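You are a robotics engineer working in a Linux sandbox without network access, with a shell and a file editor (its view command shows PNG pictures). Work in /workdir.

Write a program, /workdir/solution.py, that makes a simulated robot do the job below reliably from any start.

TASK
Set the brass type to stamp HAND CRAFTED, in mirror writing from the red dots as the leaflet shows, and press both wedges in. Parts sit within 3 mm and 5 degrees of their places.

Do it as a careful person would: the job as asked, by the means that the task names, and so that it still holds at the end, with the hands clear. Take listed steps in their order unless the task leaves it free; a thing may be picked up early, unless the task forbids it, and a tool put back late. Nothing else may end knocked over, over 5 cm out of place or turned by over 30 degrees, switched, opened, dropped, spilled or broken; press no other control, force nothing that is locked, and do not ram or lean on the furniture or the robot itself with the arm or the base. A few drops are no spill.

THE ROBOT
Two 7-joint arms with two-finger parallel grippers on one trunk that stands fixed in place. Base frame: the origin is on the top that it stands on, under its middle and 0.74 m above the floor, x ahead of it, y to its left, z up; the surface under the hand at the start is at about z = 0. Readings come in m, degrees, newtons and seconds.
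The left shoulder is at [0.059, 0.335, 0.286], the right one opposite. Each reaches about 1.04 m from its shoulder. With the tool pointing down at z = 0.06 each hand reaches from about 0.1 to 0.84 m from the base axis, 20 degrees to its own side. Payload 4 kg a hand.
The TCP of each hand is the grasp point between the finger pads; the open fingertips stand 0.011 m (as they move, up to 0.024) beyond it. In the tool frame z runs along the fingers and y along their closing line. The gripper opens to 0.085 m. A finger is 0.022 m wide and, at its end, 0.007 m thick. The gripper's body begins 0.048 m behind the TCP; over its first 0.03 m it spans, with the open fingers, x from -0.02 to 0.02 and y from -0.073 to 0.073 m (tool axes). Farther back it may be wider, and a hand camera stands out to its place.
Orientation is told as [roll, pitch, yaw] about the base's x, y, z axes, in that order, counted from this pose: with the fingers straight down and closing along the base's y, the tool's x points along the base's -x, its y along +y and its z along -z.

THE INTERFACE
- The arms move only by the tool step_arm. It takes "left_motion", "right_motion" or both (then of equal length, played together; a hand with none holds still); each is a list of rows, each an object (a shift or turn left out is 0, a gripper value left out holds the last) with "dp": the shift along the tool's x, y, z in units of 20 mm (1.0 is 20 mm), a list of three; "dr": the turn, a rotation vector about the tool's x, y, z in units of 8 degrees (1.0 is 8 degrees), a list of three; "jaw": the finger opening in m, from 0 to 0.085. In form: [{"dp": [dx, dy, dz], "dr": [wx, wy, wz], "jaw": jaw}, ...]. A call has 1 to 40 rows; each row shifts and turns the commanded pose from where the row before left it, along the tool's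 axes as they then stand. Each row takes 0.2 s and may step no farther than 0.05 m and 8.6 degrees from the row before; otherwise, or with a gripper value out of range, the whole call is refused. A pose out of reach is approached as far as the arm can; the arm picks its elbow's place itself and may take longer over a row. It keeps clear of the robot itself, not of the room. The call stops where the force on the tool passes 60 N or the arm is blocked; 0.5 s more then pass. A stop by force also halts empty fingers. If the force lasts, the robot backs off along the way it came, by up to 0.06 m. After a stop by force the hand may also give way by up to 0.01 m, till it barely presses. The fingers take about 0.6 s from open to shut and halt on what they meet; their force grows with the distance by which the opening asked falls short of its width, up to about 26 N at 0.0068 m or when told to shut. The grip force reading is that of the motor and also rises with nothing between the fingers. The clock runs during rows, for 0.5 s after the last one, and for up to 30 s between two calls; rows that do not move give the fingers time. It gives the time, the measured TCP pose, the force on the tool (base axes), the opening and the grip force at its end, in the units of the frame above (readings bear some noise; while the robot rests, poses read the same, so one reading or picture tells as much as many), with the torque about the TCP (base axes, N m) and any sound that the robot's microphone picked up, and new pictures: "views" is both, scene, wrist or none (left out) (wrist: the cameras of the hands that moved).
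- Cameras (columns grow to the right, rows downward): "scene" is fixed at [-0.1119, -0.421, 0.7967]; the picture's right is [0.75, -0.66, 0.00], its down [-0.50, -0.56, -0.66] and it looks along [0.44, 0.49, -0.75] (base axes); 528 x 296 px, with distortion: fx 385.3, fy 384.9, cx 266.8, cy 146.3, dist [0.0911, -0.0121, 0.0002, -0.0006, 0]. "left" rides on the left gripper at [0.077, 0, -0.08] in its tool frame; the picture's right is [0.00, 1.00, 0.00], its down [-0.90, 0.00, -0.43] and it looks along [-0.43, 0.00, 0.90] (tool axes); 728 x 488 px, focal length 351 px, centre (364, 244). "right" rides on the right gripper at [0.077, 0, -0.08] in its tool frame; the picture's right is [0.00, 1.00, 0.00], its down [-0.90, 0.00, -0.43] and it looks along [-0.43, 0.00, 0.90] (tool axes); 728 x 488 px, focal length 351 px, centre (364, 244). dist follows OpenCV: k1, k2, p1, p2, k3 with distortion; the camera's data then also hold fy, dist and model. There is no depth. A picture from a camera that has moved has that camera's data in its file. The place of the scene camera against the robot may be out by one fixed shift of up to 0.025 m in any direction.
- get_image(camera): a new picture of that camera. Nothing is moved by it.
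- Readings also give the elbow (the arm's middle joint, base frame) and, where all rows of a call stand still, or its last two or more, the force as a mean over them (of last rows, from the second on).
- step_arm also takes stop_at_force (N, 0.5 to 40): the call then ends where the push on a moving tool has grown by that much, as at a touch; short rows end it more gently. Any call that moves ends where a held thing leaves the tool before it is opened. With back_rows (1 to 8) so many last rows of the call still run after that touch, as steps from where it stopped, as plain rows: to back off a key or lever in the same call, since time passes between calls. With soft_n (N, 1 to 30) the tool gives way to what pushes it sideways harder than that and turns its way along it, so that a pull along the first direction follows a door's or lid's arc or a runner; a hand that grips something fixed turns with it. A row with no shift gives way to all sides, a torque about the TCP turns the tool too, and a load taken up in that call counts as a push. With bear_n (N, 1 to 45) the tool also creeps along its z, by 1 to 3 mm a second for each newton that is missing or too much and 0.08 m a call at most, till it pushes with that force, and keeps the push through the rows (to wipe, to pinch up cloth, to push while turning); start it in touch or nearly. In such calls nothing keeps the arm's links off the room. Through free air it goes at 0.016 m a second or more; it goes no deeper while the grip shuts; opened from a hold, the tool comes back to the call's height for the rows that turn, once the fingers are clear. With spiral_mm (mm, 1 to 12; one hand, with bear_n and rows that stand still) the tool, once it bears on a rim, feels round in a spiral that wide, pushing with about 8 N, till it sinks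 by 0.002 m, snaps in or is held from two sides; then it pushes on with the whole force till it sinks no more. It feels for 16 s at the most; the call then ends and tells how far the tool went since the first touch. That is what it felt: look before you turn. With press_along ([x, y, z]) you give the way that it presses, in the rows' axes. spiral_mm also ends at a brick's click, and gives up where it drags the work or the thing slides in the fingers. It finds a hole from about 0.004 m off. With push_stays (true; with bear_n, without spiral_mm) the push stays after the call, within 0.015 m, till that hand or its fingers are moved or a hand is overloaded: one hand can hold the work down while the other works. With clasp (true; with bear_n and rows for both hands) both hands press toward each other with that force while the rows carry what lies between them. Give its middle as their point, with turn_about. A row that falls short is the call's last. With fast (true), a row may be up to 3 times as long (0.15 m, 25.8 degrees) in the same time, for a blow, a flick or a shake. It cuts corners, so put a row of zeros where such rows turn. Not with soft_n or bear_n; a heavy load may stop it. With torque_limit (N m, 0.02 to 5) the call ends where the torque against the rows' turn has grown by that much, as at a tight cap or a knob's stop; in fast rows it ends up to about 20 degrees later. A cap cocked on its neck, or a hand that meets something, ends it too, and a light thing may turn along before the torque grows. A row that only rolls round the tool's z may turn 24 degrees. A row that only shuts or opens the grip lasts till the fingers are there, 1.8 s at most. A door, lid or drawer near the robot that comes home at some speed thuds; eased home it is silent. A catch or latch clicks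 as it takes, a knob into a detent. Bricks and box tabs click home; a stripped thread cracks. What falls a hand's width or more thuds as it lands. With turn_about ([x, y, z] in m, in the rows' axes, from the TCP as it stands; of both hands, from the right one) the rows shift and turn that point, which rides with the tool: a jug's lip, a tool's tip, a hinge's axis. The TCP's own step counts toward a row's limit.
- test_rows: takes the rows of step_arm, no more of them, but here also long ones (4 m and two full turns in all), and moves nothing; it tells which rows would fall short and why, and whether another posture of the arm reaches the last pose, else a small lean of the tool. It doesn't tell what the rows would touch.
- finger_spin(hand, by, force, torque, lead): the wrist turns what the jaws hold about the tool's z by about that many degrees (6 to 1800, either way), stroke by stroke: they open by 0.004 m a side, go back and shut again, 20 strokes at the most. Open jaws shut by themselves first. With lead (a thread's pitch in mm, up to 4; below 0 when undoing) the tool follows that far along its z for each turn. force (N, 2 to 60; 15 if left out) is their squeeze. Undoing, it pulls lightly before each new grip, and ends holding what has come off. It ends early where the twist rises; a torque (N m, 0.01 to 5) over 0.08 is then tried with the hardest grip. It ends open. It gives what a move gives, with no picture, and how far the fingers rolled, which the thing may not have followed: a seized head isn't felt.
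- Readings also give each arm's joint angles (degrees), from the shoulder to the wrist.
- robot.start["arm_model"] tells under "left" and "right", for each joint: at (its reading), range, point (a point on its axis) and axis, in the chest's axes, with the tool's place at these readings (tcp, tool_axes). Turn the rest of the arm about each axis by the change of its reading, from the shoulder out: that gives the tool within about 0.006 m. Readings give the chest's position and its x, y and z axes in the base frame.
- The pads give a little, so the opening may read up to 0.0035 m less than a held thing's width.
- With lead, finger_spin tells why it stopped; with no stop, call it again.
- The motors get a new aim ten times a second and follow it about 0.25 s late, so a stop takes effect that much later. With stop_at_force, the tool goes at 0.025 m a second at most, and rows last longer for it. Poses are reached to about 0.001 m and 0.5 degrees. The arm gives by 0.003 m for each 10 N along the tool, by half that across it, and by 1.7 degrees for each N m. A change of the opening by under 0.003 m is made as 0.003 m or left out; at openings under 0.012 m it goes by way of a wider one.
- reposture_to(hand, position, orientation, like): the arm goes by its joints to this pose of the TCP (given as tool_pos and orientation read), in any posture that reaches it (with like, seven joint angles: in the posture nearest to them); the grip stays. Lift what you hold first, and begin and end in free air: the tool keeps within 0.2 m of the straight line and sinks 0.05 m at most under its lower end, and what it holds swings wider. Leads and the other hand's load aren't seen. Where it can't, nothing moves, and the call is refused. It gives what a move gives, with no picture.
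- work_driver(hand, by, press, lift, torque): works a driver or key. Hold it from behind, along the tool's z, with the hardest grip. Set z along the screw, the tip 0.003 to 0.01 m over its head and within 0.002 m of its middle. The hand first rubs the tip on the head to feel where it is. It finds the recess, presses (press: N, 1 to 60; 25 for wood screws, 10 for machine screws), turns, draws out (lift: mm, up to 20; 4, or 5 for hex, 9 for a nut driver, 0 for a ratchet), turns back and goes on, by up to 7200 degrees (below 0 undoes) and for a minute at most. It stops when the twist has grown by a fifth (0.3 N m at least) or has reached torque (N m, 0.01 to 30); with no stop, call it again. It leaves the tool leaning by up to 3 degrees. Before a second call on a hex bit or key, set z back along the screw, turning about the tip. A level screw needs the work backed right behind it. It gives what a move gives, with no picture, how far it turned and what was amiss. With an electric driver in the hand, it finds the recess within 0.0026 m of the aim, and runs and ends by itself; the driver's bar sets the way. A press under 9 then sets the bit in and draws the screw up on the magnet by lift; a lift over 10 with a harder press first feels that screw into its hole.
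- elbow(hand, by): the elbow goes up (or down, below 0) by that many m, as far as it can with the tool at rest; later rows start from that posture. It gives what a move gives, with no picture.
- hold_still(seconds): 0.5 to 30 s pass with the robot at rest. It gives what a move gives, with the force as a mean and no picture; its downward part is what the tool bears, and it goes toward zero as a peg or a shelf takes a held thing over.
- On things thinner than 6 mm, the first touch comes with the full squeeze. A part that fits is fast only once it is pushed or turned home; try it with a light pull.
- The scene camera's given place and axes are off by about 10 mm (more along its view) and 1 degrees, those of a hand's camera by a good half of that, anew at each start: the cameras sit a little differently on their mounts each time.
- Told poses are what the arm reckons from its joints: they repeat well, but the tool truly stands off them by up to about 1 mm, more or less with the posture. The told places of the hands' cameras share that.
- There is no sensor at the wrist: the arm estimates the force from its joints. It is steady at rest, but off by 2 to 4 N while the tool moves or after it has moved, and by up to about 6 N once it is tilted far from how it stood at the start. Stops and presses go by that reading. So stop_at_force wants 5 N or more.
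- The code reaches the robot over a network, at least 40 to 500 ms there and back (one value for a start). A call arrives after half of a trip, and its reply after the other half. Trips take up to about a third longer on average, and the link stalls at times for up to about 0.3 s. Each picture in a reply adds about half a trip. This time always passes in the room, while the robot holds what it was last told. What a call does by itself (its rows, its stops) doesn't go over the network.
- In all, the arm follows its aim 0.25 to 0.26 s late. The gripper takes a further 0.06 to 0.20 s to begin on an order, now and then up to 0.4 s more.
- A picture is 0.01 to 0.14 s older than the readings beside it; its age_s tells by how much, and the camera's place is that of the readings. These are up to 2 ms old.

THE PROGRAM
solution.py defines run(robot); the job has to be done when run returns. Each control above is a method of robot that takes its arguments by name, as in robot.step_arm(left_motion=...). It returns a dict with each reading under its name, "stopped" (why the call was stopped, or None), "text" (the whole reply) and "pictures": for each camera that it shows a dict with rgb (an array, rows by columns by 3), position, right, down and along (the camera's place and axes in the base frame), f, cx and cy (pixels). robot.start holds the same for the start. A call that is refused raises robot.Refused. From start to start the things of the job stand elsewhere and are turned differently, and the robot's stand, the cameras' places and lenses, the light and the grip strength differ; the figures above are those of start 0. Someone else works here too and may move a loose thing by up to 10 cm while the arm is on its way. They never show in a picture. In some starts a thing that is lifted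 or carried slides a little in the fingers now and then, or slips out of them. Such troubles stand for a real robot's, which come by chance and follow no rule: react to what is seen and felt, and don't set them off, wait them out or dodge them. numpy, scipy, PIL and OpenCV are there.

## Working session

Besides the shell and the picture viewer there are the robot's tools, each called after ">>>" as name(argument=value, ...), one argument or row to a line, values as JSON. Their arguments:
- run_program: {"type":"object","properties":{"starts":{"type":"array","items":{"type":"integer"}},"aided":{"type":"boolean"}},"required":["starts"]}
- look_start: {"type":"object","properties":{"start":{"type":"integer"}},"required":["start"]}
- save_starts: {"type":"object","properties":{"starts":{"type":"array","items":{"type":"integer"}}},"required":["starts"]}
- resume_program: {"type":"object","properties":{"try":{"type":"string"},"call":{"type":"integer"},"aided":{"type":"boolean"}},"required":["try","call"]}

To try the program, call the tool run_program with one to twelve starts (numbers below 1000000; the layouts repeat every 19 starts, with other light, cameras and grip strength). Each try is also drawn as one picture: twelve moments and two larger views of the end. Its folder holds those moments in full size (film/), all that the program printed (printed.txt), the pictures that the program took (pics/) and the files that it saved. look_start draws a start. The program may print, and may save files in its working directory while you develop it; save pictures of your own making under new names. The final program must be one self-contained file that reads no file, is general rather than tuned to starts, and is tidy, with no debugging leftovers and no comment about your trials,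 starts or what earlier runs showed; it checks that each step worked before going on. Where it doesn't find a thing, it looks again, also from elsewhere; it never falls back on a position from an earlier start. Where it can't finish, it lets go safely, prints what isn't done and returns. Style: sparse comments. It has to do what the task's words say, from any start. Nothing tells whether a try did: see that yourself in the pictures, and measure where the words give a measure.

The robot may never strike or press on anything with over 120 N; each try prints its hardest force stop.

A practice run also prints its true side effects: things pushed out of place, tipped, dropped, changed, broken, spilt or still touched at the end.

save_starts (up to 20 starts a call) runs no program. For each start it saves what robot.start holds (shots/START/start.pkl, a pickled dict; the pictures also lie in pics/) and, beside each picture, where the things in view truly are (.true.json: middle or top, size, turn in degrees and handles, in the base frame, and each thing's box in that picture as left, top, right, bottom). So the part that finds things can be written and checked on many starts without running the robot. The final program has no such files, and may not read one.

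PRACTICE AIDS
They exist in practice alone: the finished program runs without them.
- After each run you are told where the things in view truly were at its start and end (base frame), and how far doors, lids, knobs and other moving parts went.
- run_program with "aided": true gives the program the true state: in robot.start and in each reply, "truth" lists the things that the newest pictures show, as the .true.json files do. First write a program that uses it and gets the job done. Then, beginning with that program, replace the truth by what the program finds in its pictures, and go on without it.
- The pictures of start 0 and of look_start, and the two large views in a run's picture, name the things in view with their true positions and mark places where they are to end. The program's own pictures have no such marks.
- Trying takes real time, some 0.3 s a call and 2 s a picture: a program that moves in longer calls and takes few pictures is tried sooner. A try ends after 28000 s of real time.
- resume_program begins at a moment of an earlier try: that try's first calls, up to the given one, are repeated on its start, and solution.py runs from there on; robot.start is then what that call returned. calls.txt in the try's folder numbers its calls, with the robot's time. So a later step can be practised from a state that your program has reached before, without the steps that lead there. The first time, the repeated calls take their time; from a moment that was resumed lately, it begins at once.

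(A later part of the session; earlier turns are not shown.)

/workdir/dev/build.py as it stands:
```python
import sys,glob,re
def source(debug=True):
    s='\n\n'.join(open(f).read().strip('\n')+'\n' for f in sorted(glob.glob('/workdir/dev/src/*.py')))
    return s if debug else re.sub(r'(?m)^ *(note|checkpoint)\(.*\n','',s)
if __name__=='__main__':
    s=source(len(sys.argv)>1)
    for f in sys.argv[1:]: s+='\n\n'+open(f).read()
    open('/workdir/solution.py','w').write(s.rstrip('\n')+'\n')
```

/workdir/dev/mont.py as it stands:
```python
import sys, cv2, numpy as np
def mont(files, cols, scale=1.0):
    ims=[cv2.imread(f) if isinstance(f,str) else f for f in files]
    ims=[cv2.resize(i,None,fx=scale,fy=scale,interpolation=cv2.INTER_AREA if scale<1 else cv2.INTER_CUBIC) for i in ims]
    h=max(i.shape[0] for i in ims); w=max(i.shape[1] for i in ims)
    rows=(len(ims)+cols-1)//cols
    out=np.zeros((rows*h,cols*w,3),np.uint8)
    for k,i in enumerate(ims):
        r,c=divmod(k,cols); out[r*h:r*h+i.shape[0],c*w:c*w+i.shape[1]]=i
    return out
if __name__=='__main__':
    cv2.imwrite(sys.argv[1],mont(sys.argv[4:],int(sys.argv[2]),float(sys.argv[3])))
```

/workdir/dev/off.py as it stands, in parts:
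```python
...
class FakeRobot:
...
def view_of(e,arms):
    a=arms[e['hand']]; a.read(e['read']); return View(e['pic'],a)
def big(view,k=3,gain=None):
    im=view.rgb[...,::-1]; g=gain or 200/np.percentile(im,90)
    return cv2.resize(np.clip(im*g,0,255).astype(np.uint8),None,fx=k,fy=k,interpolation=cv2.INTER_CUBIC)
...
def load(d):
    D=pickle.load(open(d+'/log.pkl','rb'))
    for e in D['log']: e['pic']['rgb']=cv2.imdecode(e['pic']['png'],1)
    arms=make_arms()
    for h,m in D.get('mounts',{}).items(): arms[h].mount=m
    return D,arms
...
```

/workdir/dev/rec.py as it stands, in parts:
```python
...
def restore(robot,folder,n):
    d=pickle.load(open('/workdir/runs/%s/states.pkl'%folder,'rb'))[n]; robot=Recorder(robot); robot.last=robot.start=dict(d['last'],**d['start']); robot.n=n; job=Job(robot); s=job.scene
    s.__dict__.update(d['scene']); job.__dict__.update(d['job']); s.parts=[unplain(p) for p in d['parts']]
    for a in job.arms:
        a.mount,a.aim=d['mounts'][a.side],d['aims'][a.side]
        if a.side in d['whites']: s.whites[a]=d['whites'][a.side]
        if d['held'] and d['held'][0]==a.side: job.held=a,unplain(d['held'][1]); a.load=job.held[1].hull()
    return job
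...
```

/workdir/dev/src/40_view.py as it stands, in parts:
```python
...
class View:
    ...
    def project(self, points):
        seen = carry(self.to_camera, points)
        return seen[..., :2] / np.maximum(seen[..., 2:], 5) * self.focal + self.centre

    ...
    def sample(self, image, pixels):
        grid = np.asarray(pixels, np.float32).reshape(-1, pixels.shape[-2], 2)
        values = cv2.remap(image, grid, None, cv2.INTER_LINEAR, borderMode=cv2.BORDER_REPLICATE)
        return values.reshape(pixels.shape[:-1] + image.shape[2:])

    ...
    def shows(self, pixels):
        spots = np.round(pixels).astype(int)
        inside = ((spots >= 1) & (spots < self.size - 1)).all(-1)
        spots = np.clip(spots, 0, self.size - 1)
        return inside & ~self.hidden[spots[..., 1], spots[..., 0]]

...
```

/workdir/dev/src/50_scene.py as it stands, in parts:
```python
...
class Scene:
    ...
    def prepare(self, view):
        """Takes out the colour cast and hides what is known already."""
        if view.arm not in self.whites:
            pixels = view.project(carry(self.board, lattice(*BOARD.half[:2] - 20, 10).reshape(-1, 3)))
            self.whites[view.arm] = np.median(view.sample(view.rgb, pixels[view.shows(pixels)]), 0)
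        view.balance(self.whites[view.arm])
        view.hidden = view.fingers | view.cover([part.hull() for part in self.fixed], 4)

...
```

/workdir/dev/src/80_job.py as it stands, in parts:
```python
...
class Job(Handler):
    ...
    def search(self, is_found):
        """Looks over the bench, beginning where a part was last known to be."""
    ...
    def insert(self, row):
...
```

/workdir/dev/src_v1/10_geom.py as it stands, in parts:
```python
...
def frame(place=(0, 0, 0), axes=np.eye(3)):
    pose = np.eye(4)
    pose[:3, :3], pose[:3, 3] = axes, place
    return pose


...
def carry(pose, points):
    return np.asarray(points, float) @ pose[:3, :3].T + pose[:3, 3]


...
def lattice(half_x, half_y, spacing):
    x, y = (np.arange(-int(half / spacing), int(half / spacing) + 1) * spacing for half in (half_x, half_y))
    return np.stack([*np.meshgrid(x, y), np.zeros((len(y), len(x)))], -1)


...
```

```bash
cd /workdir; sed -n 1,400p runs/020_start33/dbg.txt | cut -c1-200 | head -110; sed -n 120,142p runs/020_start33/trace.txt | cut -c1-220; cat dev/rec.py
```

```text
0 ---- t 0.0 [0, 0] 0 cpu 0
20 calibrated left 4 0.1471596638586922
37 calibrated right 3 0.1351562898226575
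45 board [-0.4 -0.7  0. ] 0.56
45 parts [('D', [390.0, 130.0, 23.0]), ('E', [400.0, 176.0, 23.0]), ('*', [438.0, 199.0, 23.0]), ('*', [251.0, 196.0, 23.0]), ('wedge', [294.0, 161.0, 18.0]), ('C', [404.0, 226.0, 23.0]), ('B', [340.0
45 ---- t 114.8 [0, 0] 0 cpu 5
49 inspected * ('*', array([437.5, 199. ,  23. ]), array([0., 0., 1.]), 0.99)
58 grip * [ 0.  -0.1  0. ] 0.89
58 holder [-1.7 -0.1  0. ] 0.8
60 down -0.0 [-0.2  0.1  4.6]
62 slid 0.1 [-0.9  3.4  0.9]
66 holder [-0.2 -0.1  0. ] 0.83
66 set * 0.99 [ 0.1 -0.4  0. ] 0.1
66 ---- t 155.8 [1, 0] 0 cpu 7
70 inspected H ('H', array([ 424.2, -295.6,   23. ]), array([0., 0., 1.]), 0.99)
77 grip H [ 0.5 -0.1 -0. ] 0.76
77 holder [ 1.6 -0.2  0. ] 0.86
79 down 0.1 [-0.5 -1.1  3.6]
81 slid -0.8 [ 0.6  2.8 -1.6]
85 holder [-0.1  0.3  0. ] 0.84
85 set H 0.99 [-0.   0.1  0. ] 0.2
85 ---- t 194.0 [2, 0] 0 cpu 8
88 inspected A ('A', array([444., 105.,  23.]), array([0., 0., 1.]), 0.99)
97 grip A [ 0.6 -0.2  0. ] 0.83
97 holder [ 0.3 -0.3  0. ] 0.8
99 down -0.0 [-2.7 -2.   5.4]
101 slid -0.1 [-1.1  2.7  0.3]
105 holder [-0.  0.  0.] 0.82
105 set A 0.99 [0.2 0.1 0. ] 0.3
105 ---- t 227.0 [3, 0] 0 cpu 9
108 inspected N ('N', array([ 333.2, -266. ,   23. ]), array([0., 0., 1.]), 0.99)
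115 grip N [ 0.8 -0.4 -0. ] 0.76
115 holder [-0.1 -0.3  0. ] 0.84
117 down 0.1 [-2.5 -1.3  5.4]
119 slid -0.2 [-0.6  3.8  0.3]
123 holder [-0.   0.3  0. ] 0.84
123 set N 0.97 [ 0.  -0.1  0. ] 0.8
123 ---- t 263.1 [4, 0] 0 cpu 10
126 inspected D ('D', array([390.9, 130. ,  23. ]), array([0., 0., 1.]), 0.99)
134 STOP stopped (right hand): the held thing left the tool; the commanded pose is now the measured one
134 TROUBLE stopped (right hand): the held thing left the tool; the commanded pose is now the measured one
134 ---- t 284.7 [4, 0] 0 cpu 11
158 inspected D ('D', array([ 208.4, -112.9,   11. ]), array([0., 0., 1.]), 0.99)
165 grip D [ 0.8  0.2 -0. ] 0.87
165 holder [-1.2 -0.7  0. ] 0.84
167 down -0.1 [-1.4  0.9  5. ]
169 slid -0.5 [-0.2  4.   0.4]
173 holder [-0.2  0.2  0. ] 0.79
173 set D 0.97 [-0.  -0.4  0. ] 0.2
173 ---- t 376.2 [5, 0] 0 cpu 18
177 inspected * ('*', array([251.9, 197.7,  23. ]), array([0., 0., 1.]), 0.99)
184 grip * [2.6 0.4 0. ] 0.95
184 holder [1.5 0.6 0. ] 0.78
186 down 3.0 [-0.5 -0.3  0.8]
188 slid -0.4 [-0.2  3.2 -0.9]
192 holder [-0.1  0.1  0. ] 0.82
192 set * 0.99 [-0.4  0.2  0. ] 0.2
192 ---- t 416.3 [6, 0] 0 cpu 19
195 study wedge [313.9   5.6  18. ] [-1.  -0.1  0. ] fit 0.70 0.56
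195 inspected wedge ('wedge', array([313.9,   5.6,  18. ]), array([-1. , -0.1,  0. ]), 0.7)
208 ---- t 449.1 [6, 0] 0 cpu 21
214 study wedge [280.5  14.6  22.5] [0. 0. 1.] fit 0.84 0.66
214 inspected wedge ('wedge', array([280.5,  14.6,  22.5]), array([0., 0., 1.]), 0.84)
221 grip wedge [ 0.2 -0.   0. ] 0.52
221 holder [ 0. -0.  0.] 0.81
223 down 1.2 [-1.5 -1.8  6.2]
227 holder [0.1 0.  0. ] 0.8
227 set wedge 0.69 [-0.2  0.1  1.5] 0.0
227 ---- t 484.5 [7, 0] 0 cpu 22
231 press 70.8 0.1 False
232 press 68.6 3.3 False
233 press 68.4 9.1 False
234 press 68.2 14.4 False
235 press 67.4 17.5 True
236 press 67.3 23.4 True
239 holder [ 0. -0.  0.] 0.82
239 ---- t 504.9 [7, 0] 1 cpu 22
243 inspected C ('C', array([403.5, 225.8,  23. ]), array([0., 0., 1.]), 0.98)
250 grip C [ 0.2  0.2 -0. ] 0.8
250 holder [-1.1  0.3  0. ] 0.9
252 down -0.0 [-0.7  0.3  3.5]
254 slid -0.7 [-0.3  2.3  0.2]
258 holder [ 0.1 -0.1  0. ] 0.89
258 set C 0.98 [ 0.1 -0.5  0. ] 0.1
258 ---- t 544.9 [7, 1] 1 cpu 23
262 inspected R ('R', array([ 481.5, -221.4,   23. ]), array([0., 0., 1.]), 0.99)
269 grip R [ 0.6 -0.  -0. ] 0.77
269 holder [ 1.3 -0.1  0. ] 0.78
271 down 0.2 [-1.1 -1.2  5.5]
274 slid -1.1 [-0.5  5.2 -0.5]
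278 holder [ 0.3 -0.   0. ] 0.87
278 set R 0.99 [0.2 0.2 0. ] 0.2
278 ---- t 583.8 [7, 2] 1 cpu 24
281 inspected A ('A', array([200.9,  63.6,  11. ]), array([0., 0., 1.]), 0.98)
288 grip A [ 0.4 -0.2  0. ] 0.83
288 holder [-0.1 -0.3  0. ] 0.83
290 down -0.3 [-0.1 -0.3  2.3]
292 slid -0.2 [ 0.5  4.  -1. ]
296 holder [-0.1  0.1  0. ] 0.8
296 set A 0.99 [ 0.2 -0.2  0. ] 0.1
296 ---- t 621.0 [7, 3] 1 cpu 25
299 inspected F ('F', array([275.1,  89.8,  23. ]), array([0., 0., 1.]), 0.99)
308 grip F [ 0.3  0.1 -0. ] 0.94
308 holder [0.2 0.2 0. ] 0.79
310 down -0.3 [ 0.4 -1.6  4.7]
312 slid -0.4 [ 1.2  2.  -0.2]
316 holder [0. 0. 0.] 0.78
316 set F 0.98 [-0.1  0.   0. ] 0.0
316 ---- t 659.5 [7, 4] 1 cpu 26
319 inspected T ('T', array([432.3, -70.8,  23. ]), array([0., 0., 1.]), 0.99)
120 258.6 step r [403.   20.9  60.3] [ 0  0 90] q [  46   41    2   96   -2   42 -134] o 16.1 F [0 1 1] | letter a [19.  1. 26.] t0  
121 260.4 step r [403.   20.9  60.3] [ 0  0 90] q [  46   41    2   96   -2   42 -134] o 22.9 F [-1  0  1]   
122 261.9 step r [403.   26.5  99.6] [ 0  0 90] q [  46   38    1   94   -1   48 -135] o 23.2 F [0 1 0]   
123 263.1 step r [403.   26.6  99.6] [ 0  0 90] q [  46   38    1   94   -1   48 -135] o 23.2 F [0 1 0]   
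124 265.6 repo r [390.6 129.2  95.7] [ 0  0 92] q [  54   46    0   77    0   57 -143] o 22.9 F [0 0 1]   
125 266.9 step r [390.6 129.4  95.9] [ 0  0 92] q [  54   46    0   77    0   57 -143] o 40.0 F [0 0 1]   
126 267.9 step r [390.6 129.4  95.8] [ 0  0 92] q [  54   46    0   77    0   57 -143] o 40.0 F [0 0 1]   
127 269.8 step r [390.8 124.4  99.1] [ 0  0 94] q [  54   45   -1   78    1   57 -140] o 40.0 F [0 0 0]   
128 271.1 step r [390.8 124.5  98.9] [ 0  0 95] q [  54   46   -1   78    1   57 -140] o 27.9 F [0 0 0]   
129 274.3 step r [391.1 124.1  49.2] [ 0  0 95] q [  54   50    0   80    1   51 -139] o 27.9 F [-1  1  0]   
130 275.6 step r [391.2 124.2  49.3] [ 0  0 95] q [  54   50    0   80    1   51 -139] o 16.4 F [-1  1  1] | letter d [-6.  1. 26.] t0  
131 277.1 step r [391.6 124.1  99.1] [ 0  0 95] q [  54   46    0   78    0   57 -139] o 16.1 F [-1  0  0] | letter d [-6.  1. 26.] t0  
132 280.3 repo r [438.5 115.7  98.9] [ -4   0 122] q [  51   46    1   77    1   53 -109] o 16.1 F [-1  0  0] | letter d [-7.  1. 26.] t4  
133 282.9 repo r [484.3 107.6  99.2] [ -7   5 149] q [ 49  46   3  77   1  50 -78] o 16.1 F [0 0 0] | letter d [-7.  1. 27.] t8  
134 284.7 repo r [485.5 102.9  99.2] [ -6   6 160] q [ 49  46   4  78   0  48 -66] o 0.0 F [-1 -1  1]  stopped (right hand): the held thing left the tool; the commanded pose is now the measured 
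135 287.5 repo r [493.3  97.  180.2] [  0   0 135] q [ 45  47   2  59  -1  75 -89] o 0.0 F [ 0 -1  0]   
136 289.1 step r [493.3  96.8 180.7] [  0   0 135] q [ 45  47   2  59  -1  74 -89] o 84.9 F [ 0 -1  0]   
137 290.3 step r [493.3  96.8 180.7] [  0   0 135] q [ 45  47   2  59  -1  74 -89] o 84.9 F [ 0 -1  0]   
138 293.0 repo r [324.6 141.1 181.1] [  0   0 135] q [  62   37    2   78   -1   65 -105] o 84.9 F [-1  1  0]   
139 294.4 step r [324.5 141.  181. ] [  0   0 135] q [  62   37    2   77   -1   66 -105] o 84.9 F [-1  0 -1]   
140 297.2 repo r [321.5  33.1 181.5] [  0   0 120] q [  55   26    2   98   -1   56 -113] o 84.9 F [1 1 0]   
141 298.3 step r [321.3  33.4 181. ] [  0   0 120] q [  55   26    2   98   -1   56 -113] o 84.9 F [0 1 0]   
142 306.1 repo r [ 380.  -330.   209.9] [   0    0 -180] q [  0   9   1 117   0  55   1] o 84.9 F [ 1  0 -1]   
import pickle,time
LOG=[]; TRUTH=[]; REC=[None]
class Recorder:
    def __init__(s,robot): s.r=robot; s.start=robot.start; s.Refused=robot.Refused; s.n=0; s.last=robot.start; REC[0]=s
    def __getattr__(s,name):
        def call(**kw):
            try: r=getattr(s.r,name)(**kw)
            except s.Refused as e:
                with open('trace.txt','a') as f: print('REFUSED',name,{k:(np.round(v,3).tolist() if isinstance(v,list) and 'motion' not in k else v) for k,v in kw.items()},e,file=f)
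                note('REFUSED',e); raise
            s.last=r; s.n+=1; h=kw.get('hand') or ('left' if 'left_motion' in kw else 'right')
            held=''
            if r.get('truth'):
                y,p,ro=r[h+'_orientation'][::-1]; T=tool_pose(np.array(r[h+'_tool_pos'])*1000,y,p,ro)
                for t in r['truth']:
                    c=carry(inverse(T),np.array(t['centre'])*1000)
                    if np.linalg.norm(c-(0,0,25))<22 and r[h+'_opening']<.021: held='| %s %s t%d'%(t['name'][:8],c.round(),t['tilt'])
                TRUTH.append((s.n,r['truth']))
            with open('trace.txt','a') as f: print(s.n,r['time'],name[:4],h[0],np.array(r[h+'_tool_pos'])*1000,np.array(r[h+'_orientation']).round().astype(int),'q',np.array(r[h+'_joint angles']).round().astype(int),'o %.1f'%(r[h+'_opening']*1000),'F',np.array(r[h+'_wrist_force']).round().astype(int),held,(r['stopped'] or '')[:90],r.get('heard',''),file=f)
            if r['stopped'] and 'as much as was asked' not in r['stopped']: note('STOP',r['stopped'][:150])
            if r.get('heard','snap')!='snap': note('HEARD',r['heard'])
            for c,pic in r.get('pictures',{}).items():
                if c!='scene':
                    pic=dict(pic); pic['png']=cv2.imencode('.png',pic.pop('rgb'))[1]
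                    LOG.append(dict(n=s.n,hand=c,read={k:v for k,v in r.items() if k not in('pictures','text','truth')},pic=pic,truth=r.get('truth')))
            return r
        return call
def save(job): pickle.dump(dict(log=LOG,truth=TRUTH,mounts={a.side:a.mount for a in job.arms},holder=job.scene.holder),open('log.pkl','wb'))
np.set_printoptions(suppress=True,linewidth=200,precision=1,legacy='1.25')
def note(*a):
    with open('dbg.txt','a') as f: print(REC[0].n,*a,file=f)
def plain(p): return dict(kind=p.kind,body=([k for k,b in BODIES.items() if b is p.body]+[None])[0],pose=p.pose,fit=p.fit,detail=p.detail)
def unplain(d): return Part(d['kind'],BODIES.get(d["body"],LUMP),d['pose'],d['fit'],d['detail'])
STATES={}
def checkpoint(job):
    s=job.scene
    STATES[job.robot.n]=dict(mounts={a.side:a.mount for a in job.arms},aims={a.side:a.aim for a in job.arms},whites={a.side:w for a,w in s.whites.items()},parts=[plain(p) for p in s.parts],
        scene=dict(holder=s.holder,board=s.board,filled=list(s.filled),lead=s.lead,holder_lost=s.holder_lost),job=dict(ready=job.ready,lost=job.lost,locked=job.locked,doubt=job.doubt),
        held=job.held and (job.held[0].side,plain(job.held[1])),last={k:v for k,v in job.robot.last.items() if k not in('pictures','text','truth')},start={k:job.robot.start[k] for k in('arm_model','chest position','chest axes')})
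    pickle.dump(STATES,open('states.pkl','wb'))
    note('---- t',job.robot.last['time'],s.filled,job.locked,'cpu %.0f'%time.process_time())
def restore(robot,folder,n):
    d=pickle.load(open('/workdir/runs/%s/states.pkl'%folder,'rb'))[n]; robot=Recorder(robot); robot.last=robot.start=dict(d['last'],**d['start']); robot.n=n; job=Job(robot); s=job.scene
    s.__dict__.update(d['scene']); job.__dict__.update(d['job']); s.parts=[unplain(p) for p in d['parts']]
    for a in job.arms:
        a.mount,a.aim=d['mounts'][a.side],d['aims'][a.side]
        if a.side in d['whites']: s.whites[a]=d['whites'][a.side]
        if d['held'] and d['held'][0]==a.side: job.held=a,unplain(d['held'][1]); a.load=job.held[1].hull()
    return job
def run(robot):
    job=restore(robot,*RESUME) if RESUME else Job(Recorder(robot))
    try:
        undone=job.work(); job.finish(); print('\n'.join(undone) or 'Both rows are set and wedged.')
    finally: save(job)
RESUME=None
```

```bash
cd /workdir; cat dev/pv.py; python3 dev/pv.py 020_start33 532 139 135 420; cat dev/t22.py; cat dev/off.py | head -40; python3 - <<'E'
import pickle
d=pickle.load(open('/workdir/runs/020_start33/log.pkl','rb'))
for n,t in d['truth'][-400:]:
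    pass
seen=set()
for n,t in d['truth']:
    for x in t:
        if n>134 and (x['name'].startswith('letter d') or 'leaf' in x['name']):
            k=(x['name'],tuple(round(c,3) for c in x['centre']))
            if k not in seen:
                seen.add(k); print(n,x)
E
```

```text
# usage: pv.py run x y n0 n1 : crops round a place from the logged pictures
import sys; sys.path.insert(0,'/workdir/dev')
from off import *
run_=sys.argv[1]; P=np.array([float(sys.argv[2]),float(sys.argv[3]),10]); n0,n1=map(int,sys.argv[4:6]); R=int(sys.argv[6]) if len(sys.argv)>6 else 80
D,arms=load('runs/'+run_); S=pickle.load(open('runs/%s/states.pkl'%run_,'rb')); ims=[]
for e in D['log']:
    if n0<=e['n']<=n1:
        st=S[max(k for k in S if k<e['n'])]
        v=view_of(e,arms); c=v.project(P)
        if not v.shows(c[None]).all(): continue
        k=2; im=big(v,k); B=st['scene']['board']
        draw(im,v,carry(B,BOARD_RIM[[v.slant(s)<2 for s in carry(B,BOARD_RIM.mean(1))]]),k)
        im=cv2.getRectSubPix(im,(2*R*k,2*R*k),tuple((c*k).tolist()))
        cv2.putText(im,'%d eye %d %d %d'%(e['n'],*v.eye),(5,20),0,.55,(0,0,255),2); ims.append(im)
print(B[:3,3],heading(B[:,0]),D['holder'][:3,3])
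ims=ims[:12]; ims+=[ims[0]*0]*(-len(ims)%4)
cv2.imwrite('m.png',np.vstack([np.hstack(ims[i:i+4]) for i in range(0,len(ims),4)]))
[380.61  14.7   12.  ] -89.82599747687854 [380.04  14.64  32.  ]
# replays observe on logged pictures and prints what is found near a place
import sys; sys.path.insert(0,'/workdir/dev')
from off import *
run_=sys.argv[1]; P=np.array([float(sys.argv[2]),float(sys.argv[3]),10]); n0,n1=map(int,sys.argv[4:6])
D,arms=load('runs/'+run_); S=pickle.load(open('runs/%s/states.pkl'%run_,'rb'))
job=restore(FakeRobot(0),run_,max(k for k in S if k<=n0)); sc=job.scene; sc.centre_on(sc.holder)
arms={a.side:a for a in job.arms}
for e in D['log']:
    if n0<=e['n']<=n1:
        v=view_of(e,arms)
        if not v.shows(v.project(P)[None]).all(): continue
        found=[p for p in sc.observe(v) if np.linalg.norm(p.place-P)<30]
        out=[]
        for p in found:
            s=''
            if p.detail and p.kind not in GLYPHS:
                b,r=study([v],p,sc.level(p.place),sc.around(p)); s='%.2f/%.2f'%(b.fit,r.fit)
            out.append((p.kind,p.place.round(1).tolist(),p.pose[:3,2].round(1).tolist(),round(float(p.detail),1),s))
        print(e['n'],*out)
# offline helpers
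import sys,pickle,glob,time,types,json
sys.path.insert(0,'/workdir/dev')
from build import source
from mont import mont
exec(compile(source(),'sol','exec'))
exec(open('/workdir/dev/rec.py').read())
def note(*a): pass
def checkpoint(job): pass
np.set_printoptions(suppress=True,linewidth=220,precision=2)
class FakeRobot:
    class Refused(Exception): pass
    def __init__(s,n=0): s.start=pickle.load(open(f'/workdir/shots/{n%19}/start.pkl','rb'))
def make_arms(n=0):
    r=FakeRobot(n); return {h:Arm(r,h) for h in('left','right')}
def view_of(e,arms):
    a=arms[e['hand']]; a.read(e['read']); return View(e['pic'],a)
def big(view,k=3,gain=None):
    im=view.rgb[...,::-1]; g=gain or 200/np.percentile(im,90)
    return cv2.resize(np.clip(im*g,0,255).astype(np.uint8),None,fx=k,fy=k,interpolation=cv2.INTER_CUBIC)
def draw(im,view,segs,k=3,col=(0,255,0)):
    for a,b in view.project(segs): cv2.line(im,tuple(((a+.5)*k*16-8).astype(int).tolist()),tuple(((b+.5)*k*16-8).astype(int).tolist()),col,1,cv2.LINE_AA,4)
def load(d):
    D=pickle.load(open(d+'/log.pkl','rb'))
    for e in D['log']: e['pic']['rgb']=cv2.imdecode(e['pic']['png'],1)
    arms=make_arms()
    for h,m in D.get('mounts',{}).items(): arms[h].mount=m
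    return D,arms
def last_run(): return sorted(glob.glob('/workdir/runs/*'))[-1]
135 {'name': 'letter d type block', 'centre': [0.209, -0.113, 0.011], 'size': [0.013, 0.016, 0.022], 'yaw': 157.0, 'tilt': 0, 'foot_top_z': [0.0, 0.022]}
135 {'name': 'letter d type block', 'centre': [0.532, 0.14, 0.011], 'size': [0.013, 0.016, 0.022], 'yaw': 92.0, 'tilt': 112, 'foot_top_z': [0.0, 0.023]}
163 {'name': 'letter d type block', 'centre': [0.21, -0.113, 0.074], 'size': [0.013, 0.016, 0.022], 'yaw': 157.0, 'tilt': 0, 'foot_top_z': [0.063, 0.085]}
164 {'name': 'letter d type block', 'centre': [0.404, 0.034, 0.073], 'size': [0.013, 0.016, 0.022], 'yaw': -91.0, 'tilt': 0, 'foot_top_z': [0.062, 0.084]}
166 {'name': 'letter d type block', 'centre': [0.401, 0.034, 0.064], 'size': [0.013, 0.016, 0.022], 'yaw': -90.0, 'tilt': 0, 'foot_top_z': [0.053, 0.075]}
167 {'name': 'letter d type block', 'centre': [0.402, 0.033, 0.034], 'size': [0.013, 0.016, 0.022], 'yaw': -90.0, 'tilt': 0, 'foot_top_z': [0.023, 0.045]}
169 {'name': 'letter d type block', 'centre': [0.402, 0.028, 0.034], 'size': [0.013, 0.016, 0.022], 'yaw': -90.0, 'tilt': 0, 'foot_top_z': [0.023, 0.045]}
186 {'name': 'letter d type block', 'centre': [0.532, 0.139, 0.011], 'size': [0.013, 0.016, 0.022], 'yaw': 91.0, 'tilt': 112, 'foot_top_z': [0.0, 0.023]}
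727 {'name': 'type leaflet', 'centre': [0.643, -0.014, 0.133], 'size': [0.42, 0.193, 0.265], 'yaw': -89.0, 'tilt': 0, 'foot_top_z': [0.0, 0.265]}
```

View /workdir/m.png

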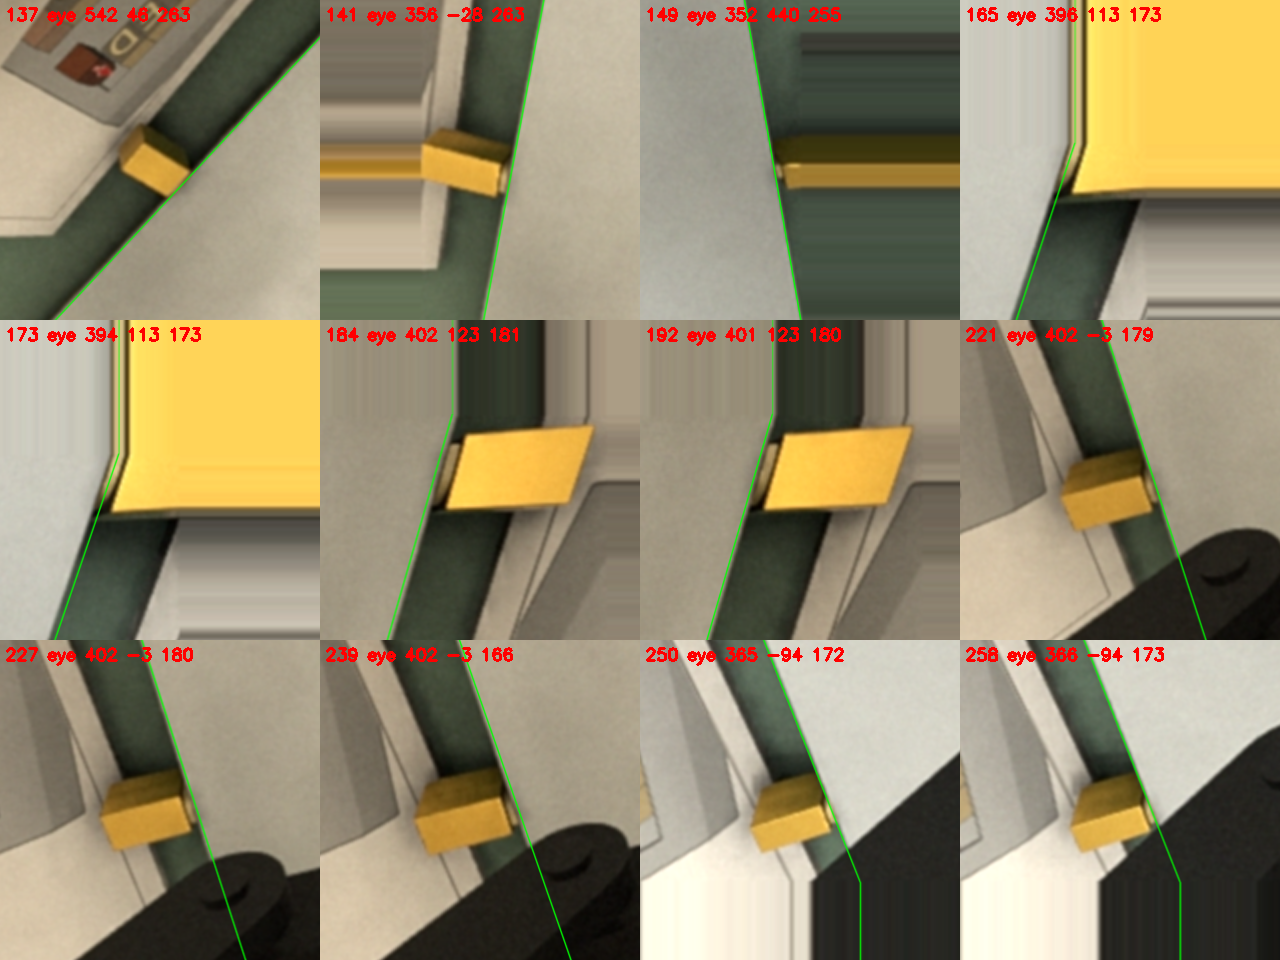

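```bash
cd /workdir; python3 - <<'E'
import json,glob,numpy as np
for n in range(19):
    th={}
    for f in glob.glob(f'shots/{n}/pics/*.true.json'):
        d=json.load(open(f))
        d=d if isinstance(d,list) else d.get('things',d)
        for t in d: th[t['name']+str(t.get('centre'))]=t
    h=[t for t in th.values() if 'holder' in t['name']]
    l=[t for t in th.values() if 'leaf' in t['name']]
    oth=[(t['name'],(np.array(t['centre'])-h[0]['centre']).round(3).tolist()[:2]) for t in th.values() if not any(k in t['name'] for k in('holder','leaf','block','wedge'))]
    xs=[(np.array(t['centre'])-h[0]['centre'])[:2] for t in th.values() if any(k in t['name'] for k in('block','wedge'))]
    print(n,h[0]['centre'],h[0]['yaw'],l and ((np.array(l[0]['centre'])-h[0]['centre']).round(3),l[0]['yaw'],l[0]['size']),np.min(xs,0).round(3),np.max(xs,0).round(3),oth)
E
```

```text
Traceback (most recent call last):
  File "<stdin>", line 11, in <module>
IndexError: list index out of range
```

```bash
cd /workdir; cat > dev/t30.py <<'E'
import sys; sys.path.insert(0,'/workdir/dev')
from off import *
D,arms=load('runs/020_start33')
ims=[]
for e in D['log']:
    if e['n'] in (137,221):
        v=view_of(e,arms); im=big(v,1)
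        ims.append(cv2.resize(im,None,fx=1.4,fy=1.4))
cv2.imwrite('m.png',np.vstack(ims))
E
python3 dev/t30.py
```

```text
(no output)
```

View /workdir/m.png

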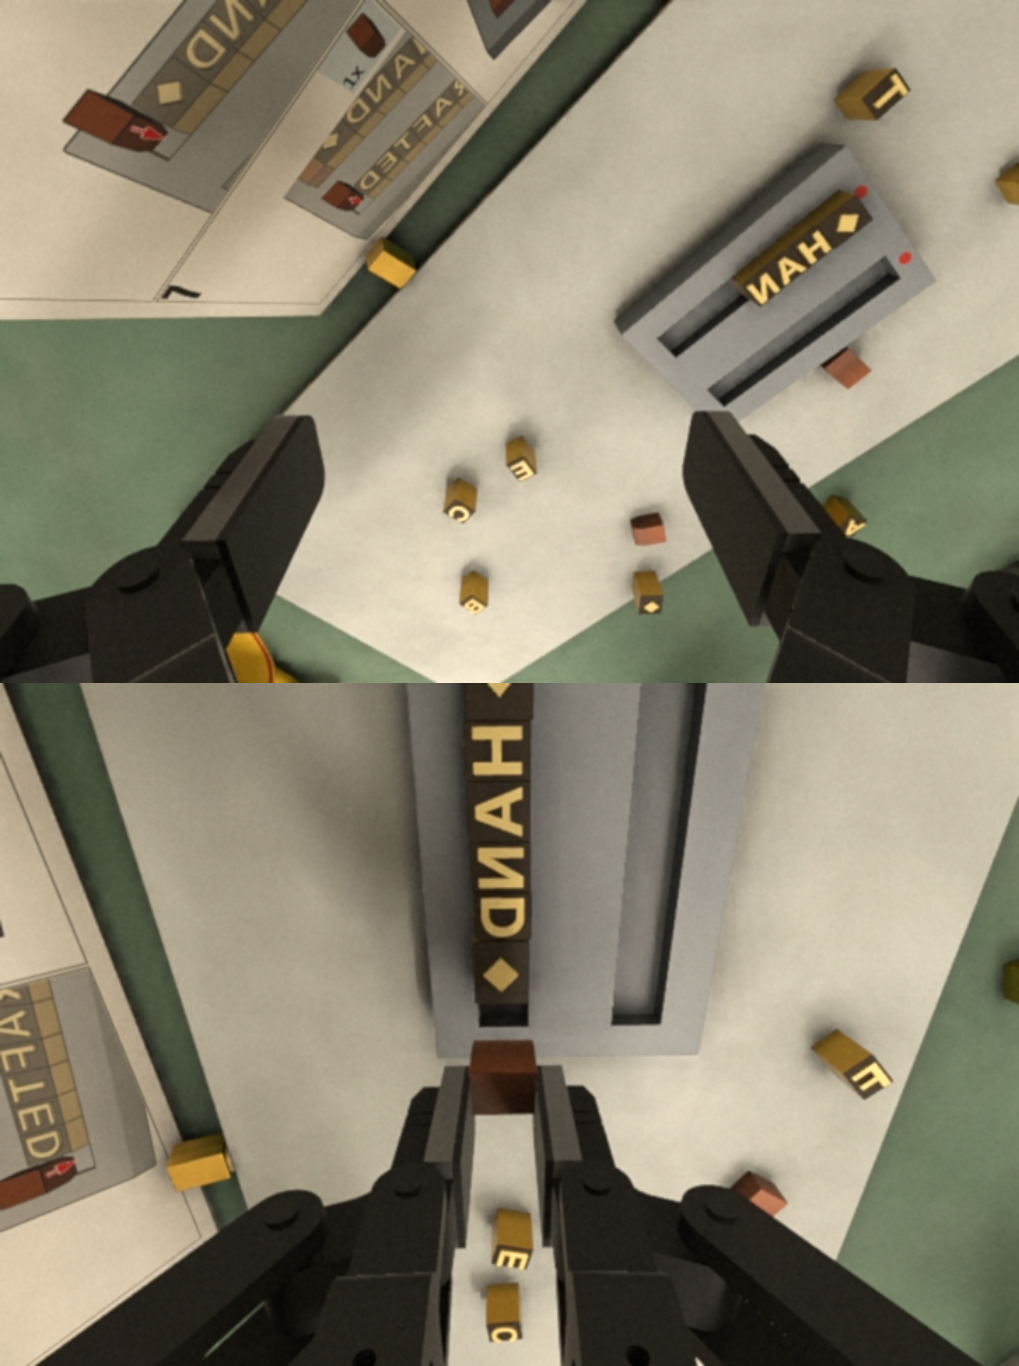

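```bash
cd /workdir; ls shots/0/pics; python3 - <<'E'
import json,glob,numpy as np
for n in range(19):
    th={}
    for f in glob.glob(f'shots/{n}/pics/*.true.json'):
        d=json.load(open(f))
        d=d if isinstance(d,list) else d.get('things',d)
        for t in d: th[t['name']+str(t.get('centre'))]=t
    if n==0: print(sorted({t['name'] for t in th.values()}))
    h=[t for t in th.values() if 'holder' in t['name'] or 'chase' in t['name']]
    if not h: print(n,'no holder'); continue
    l=[t for t in th.values() if 'leaf' in t['name']]
    oth=[(t['name'],(np.array(t['centre'])-h[0]['centre']).round(3).tolist()[:2]) for t in th.values() if not any(k in t['name'] for k in('holder','leaf','block','wedge'))]
    xs=[(np.array(t['centre'])-h[0]['centre'])[:2] for t in th.values() if any(k in t['name'] for k in('block','wedge'))]
    print(n,h[0]['centre'],h[0]['yaw'],l and ((np.array(l[0]['centre'])-h[0]['centre']).round(3),l[0]['yaw'],l[0]['size']),np.min(xs,0).round(3),np.max(xs,0).round(3),oth)
E
```

```text
000_left.json
000_left.png
000_left.true.json
000_right.json
000_right.png
000_right.true.json
000_scene.json
000_scene.png
000_scene.true.json
['diamond type block', 'letter a type block', 'letter c type block', 'letter d type block', 'letter e type block', 'letter f type block', 'letter h type block', 'letter n type block', 'letter r type block', 'letter t type block', 'locking wedge', 'type leaflet']
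0 no holder
1 [0.33, 0.015, 0.022] -90.0 (array([ 0.291, -0.008,  0.111]), -89.0, [0.42, 0.193, 0.265]) [-0.165 -0.24 ] [-0.002  0.269] []
2 no holder
3 no holder
4 no holder
5 no holder
6 no holder
7 no holder
8 no holder
9 no holder
10 no holder
11 no holder
12 no holder
13 no holder
14 no holder
15 no holder
16 no holder
17 no holder
18 [0.38, -0.085, 0.022] -90.0 [] [-0.172 -0.237] [0.085 0.315] []
```

```bash
cd /workdir; python3 - <<'E'
import json,glob,numpy as np,pickle,re
seen={}
for f in sorted(glob.glob('runs/*/log.pkl')):
    n=int(re.search(r'start(\d+)',f).group(1))
    if n%19 in seen: continue
    try: d=pickle.load(open(f,'rb'))
    except Exception as e: continue
    h=l=None; xs={}
    for k,ts in d.get('truth',[]) if isinstance(d,dict) else []:
        for t in ts:
            if 'holder' in t['name']: h=t
            if 'leaf' in t['name']: l=t
            if k<45 and ('block' in t['name'] or 'wedge' in t['name']): xs[str(t['centre'])]=t['centre']
    if h and l:
        seen[n%19]=1
        x=np.array(list(xs.values()) or [[0,0,0]])-h['centre']
        print(n%19,n,h['centre'],h['yaw'],(np.array(l['centre'])-h['centre']).round(3),l['yaw'],l['size'],x.min(0).round(3),x.max(0).round(3))
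for n in range(19):
    for f in glob.glob(f'shots/{n}/pics/*.true.json'):
        d=json.load(open(f)); d=d if isinstance(d,list) else d.get('things',d)
        l=[t for t in d if 'leaf' in t['name']]
        if l: print(n,l[0]['centre'],l[0]['yaw'],l[0]['size']); break
E
```

```text
1 1 [0.33, 0.015, 0.022] -90.0 [ 0.291 -0.008  0.111] -89.0 [0.42, 0.193, 0.265] [-0.165 -0.271 -0.016] [0.002 0.269 0.001]
3 3 [0.28, 0.065, 0.022] -90.0 [ 0.279 -0.039  0.111] -93.0 [0.42, 0.193, 0.265] [-0.163 -0.292 -0.016] [0.079 0.326 0.001]
13 13 [0.28, 0.015, 0.022] -90.0 [ 0.257 -0.12   0.111] -91.0 [0.42, 0.193, 0.265] [-0.191 -0.318 -0.011] [0.106 0.306 0.001]
6 6 [0.38, 0.065, 0.022] -90.0 [ 0.283 -0.078  0.111] -89.0 [0.42, 0.193, 0.265] [-0.187 -0.283 -0.016] [0.138 0.357 0.001]
8 27 [0.33, 0.065, 0.022] -90.0 [0.256 0.012 0.111] -91.0 [0.42, 0.193, 0.265] [-0.167 -0.284 -0.015] [0.009 0.341 0.001]
9 28 [0.28, -0.035, 0.022] -90.0 [0.282 0.005 0.111] -95.0 [0.42, 0.193, 0.265] [-0.169 -0.298 -0.011] [0.108 0.316 0.001]
0 19 [0.33, -0.035, 0.022] -90.0 [ 0.286 -0.005  0.111] -92.0 [0.42, 0.193, 0.265] [-0.183 -0.264 -0.016] [0.072 0.329 0.001]
4 23 [0.33, -0.036, 0.022] -90.0 [ 0.277 -0.015  0.111] -93.0 [0.42, 0.193, 0.265] [-0.188 -0.317 -0.016] [0.109 0.322 0.001]
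12 31 [0.33, -0.035, 0.022] -90.0 [ 0.257 -0.016  0.111] -90.0 [0.42, 0.193, 0.265] [-0.164 -0.288 -0.016] [0.091 0.346 0.001]
7 26 [0.33, -0.035, 0.022] -90.0 [ 0.264 -0.027  0.111] -92.0 [0.42, 0.193, 0.265] [-0.184 -0.303 -0.011] [0.119 0.289 0.001]
11 30 [0.38, 0.015, 0.022] -90.0 [ 0.27  -0.036  0.111] -93.0 [0.42, 0.193, 0.265] [-0.176 -0.304 -0.016] [0.076 0.297 0.001]
14 33 [0.38, 0.015, 0.022] -90.0 [ 0.263 -0.029  0.111] -89.0 [0.42, 0.193, 0.265] [-0.18  -0.31  -0.011] [0.1   0.267 0.001]
0 [0.616, -0.04, 0.133] -92.0 [0.42, 0.193, 0.265]
1 [0.621, 0.007, 0.133] -89.0 [0.42, 0.193, 0.265]
3 [0.559, 0.026, 0.133] -93.0 [0.42, 0.193, 0.265]
7 [0.594, -0.062, 0.133] -92.0 [0.42, 0.193, 0.265]
9 [0.562, -0.03, 0.133] -95.0 [0.42, 0.193, 0.265]
10 [0.569, 0.012, 0.133] -92.0 [0.42, 0.193, 0.265]
12 [0.587, -0.051, 0.133] -90.0 [0.42, 0.193, 0.265]
13 [0.537, -0.105, 0.133] -91.0 [0.42, 0.193, 0.265]
```

```bash
cd /workdir; cat > dev/t31.py <<'E'
import sys; sys.path.insert(0,'/workdir/dev')
from off import *
ims=[]
for run_ in sys.argv[1:]:
    D,arms=load('runs/'+run_); S=pickle.load(open('runs/%s/states.pkl'%run_,'rb')); k=sorted(S)[1]
    job=restore(FakeRobot(0),run_,k); sc=job.scene; arms={a.side:a for a in job.arms}
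    es=[e for e in D['log'] if e['n']<=k]
    views=[view_of(e,arms) for e in es]; views=[v for v in views if v.eye[2]>235 and v.eye[2]<275]
    room=frame(sc.board[:3,3]*(1,1,0)); spots=carry(room,lattice(45,400,1)+X*175)
    votes=0;cnt=0
    for v in views:
        sc.prepare(v); p=v.project(spots); s=v.shows(p)&(np.linalg.norm((spots-v.eye)[...,:2],axis=-1)<1.3*v.eye[2])
        votes=votes+s*(v.sample(v.redness,p)<-.06); cnt=cnt+s
    im=np.where(cnt>0,votes/np.maximum(cnt,1)*255,128).astype(np.uint8).T; im=cv2.cvtColor(im,cv2.COLOR_GRAY2BGR); im[cnt.T==0]=(255,0,0)
    cv2.putText(im,run_+' %d'%len(views),(5,20),0,.5,(0,0,255),1); ims.append(im)
cv2.imwrite('m.png',np.vstack(ims))
E
ls -d runs/01[6-9]* runs/020*; python3 dev/t31.py $(ls -d runs/019* runs/020* runs/018* | xargs -n1 basename)
```

```text
runs/016_start1
runs/016_start3
runs/017_start1
runs/017_start13
runs/017_start6
runs/018_start21
runs/018_start24
runs/018_start27
runs/018_start28
runs/018_start31
runs/019_start19
runs/019_start23
runs/019_start26
runs/019_start27
runs/019_start31
runs/020_start26
runs/020_start27
runs/020_start29
runs/020_start30
runs/020_start33
```

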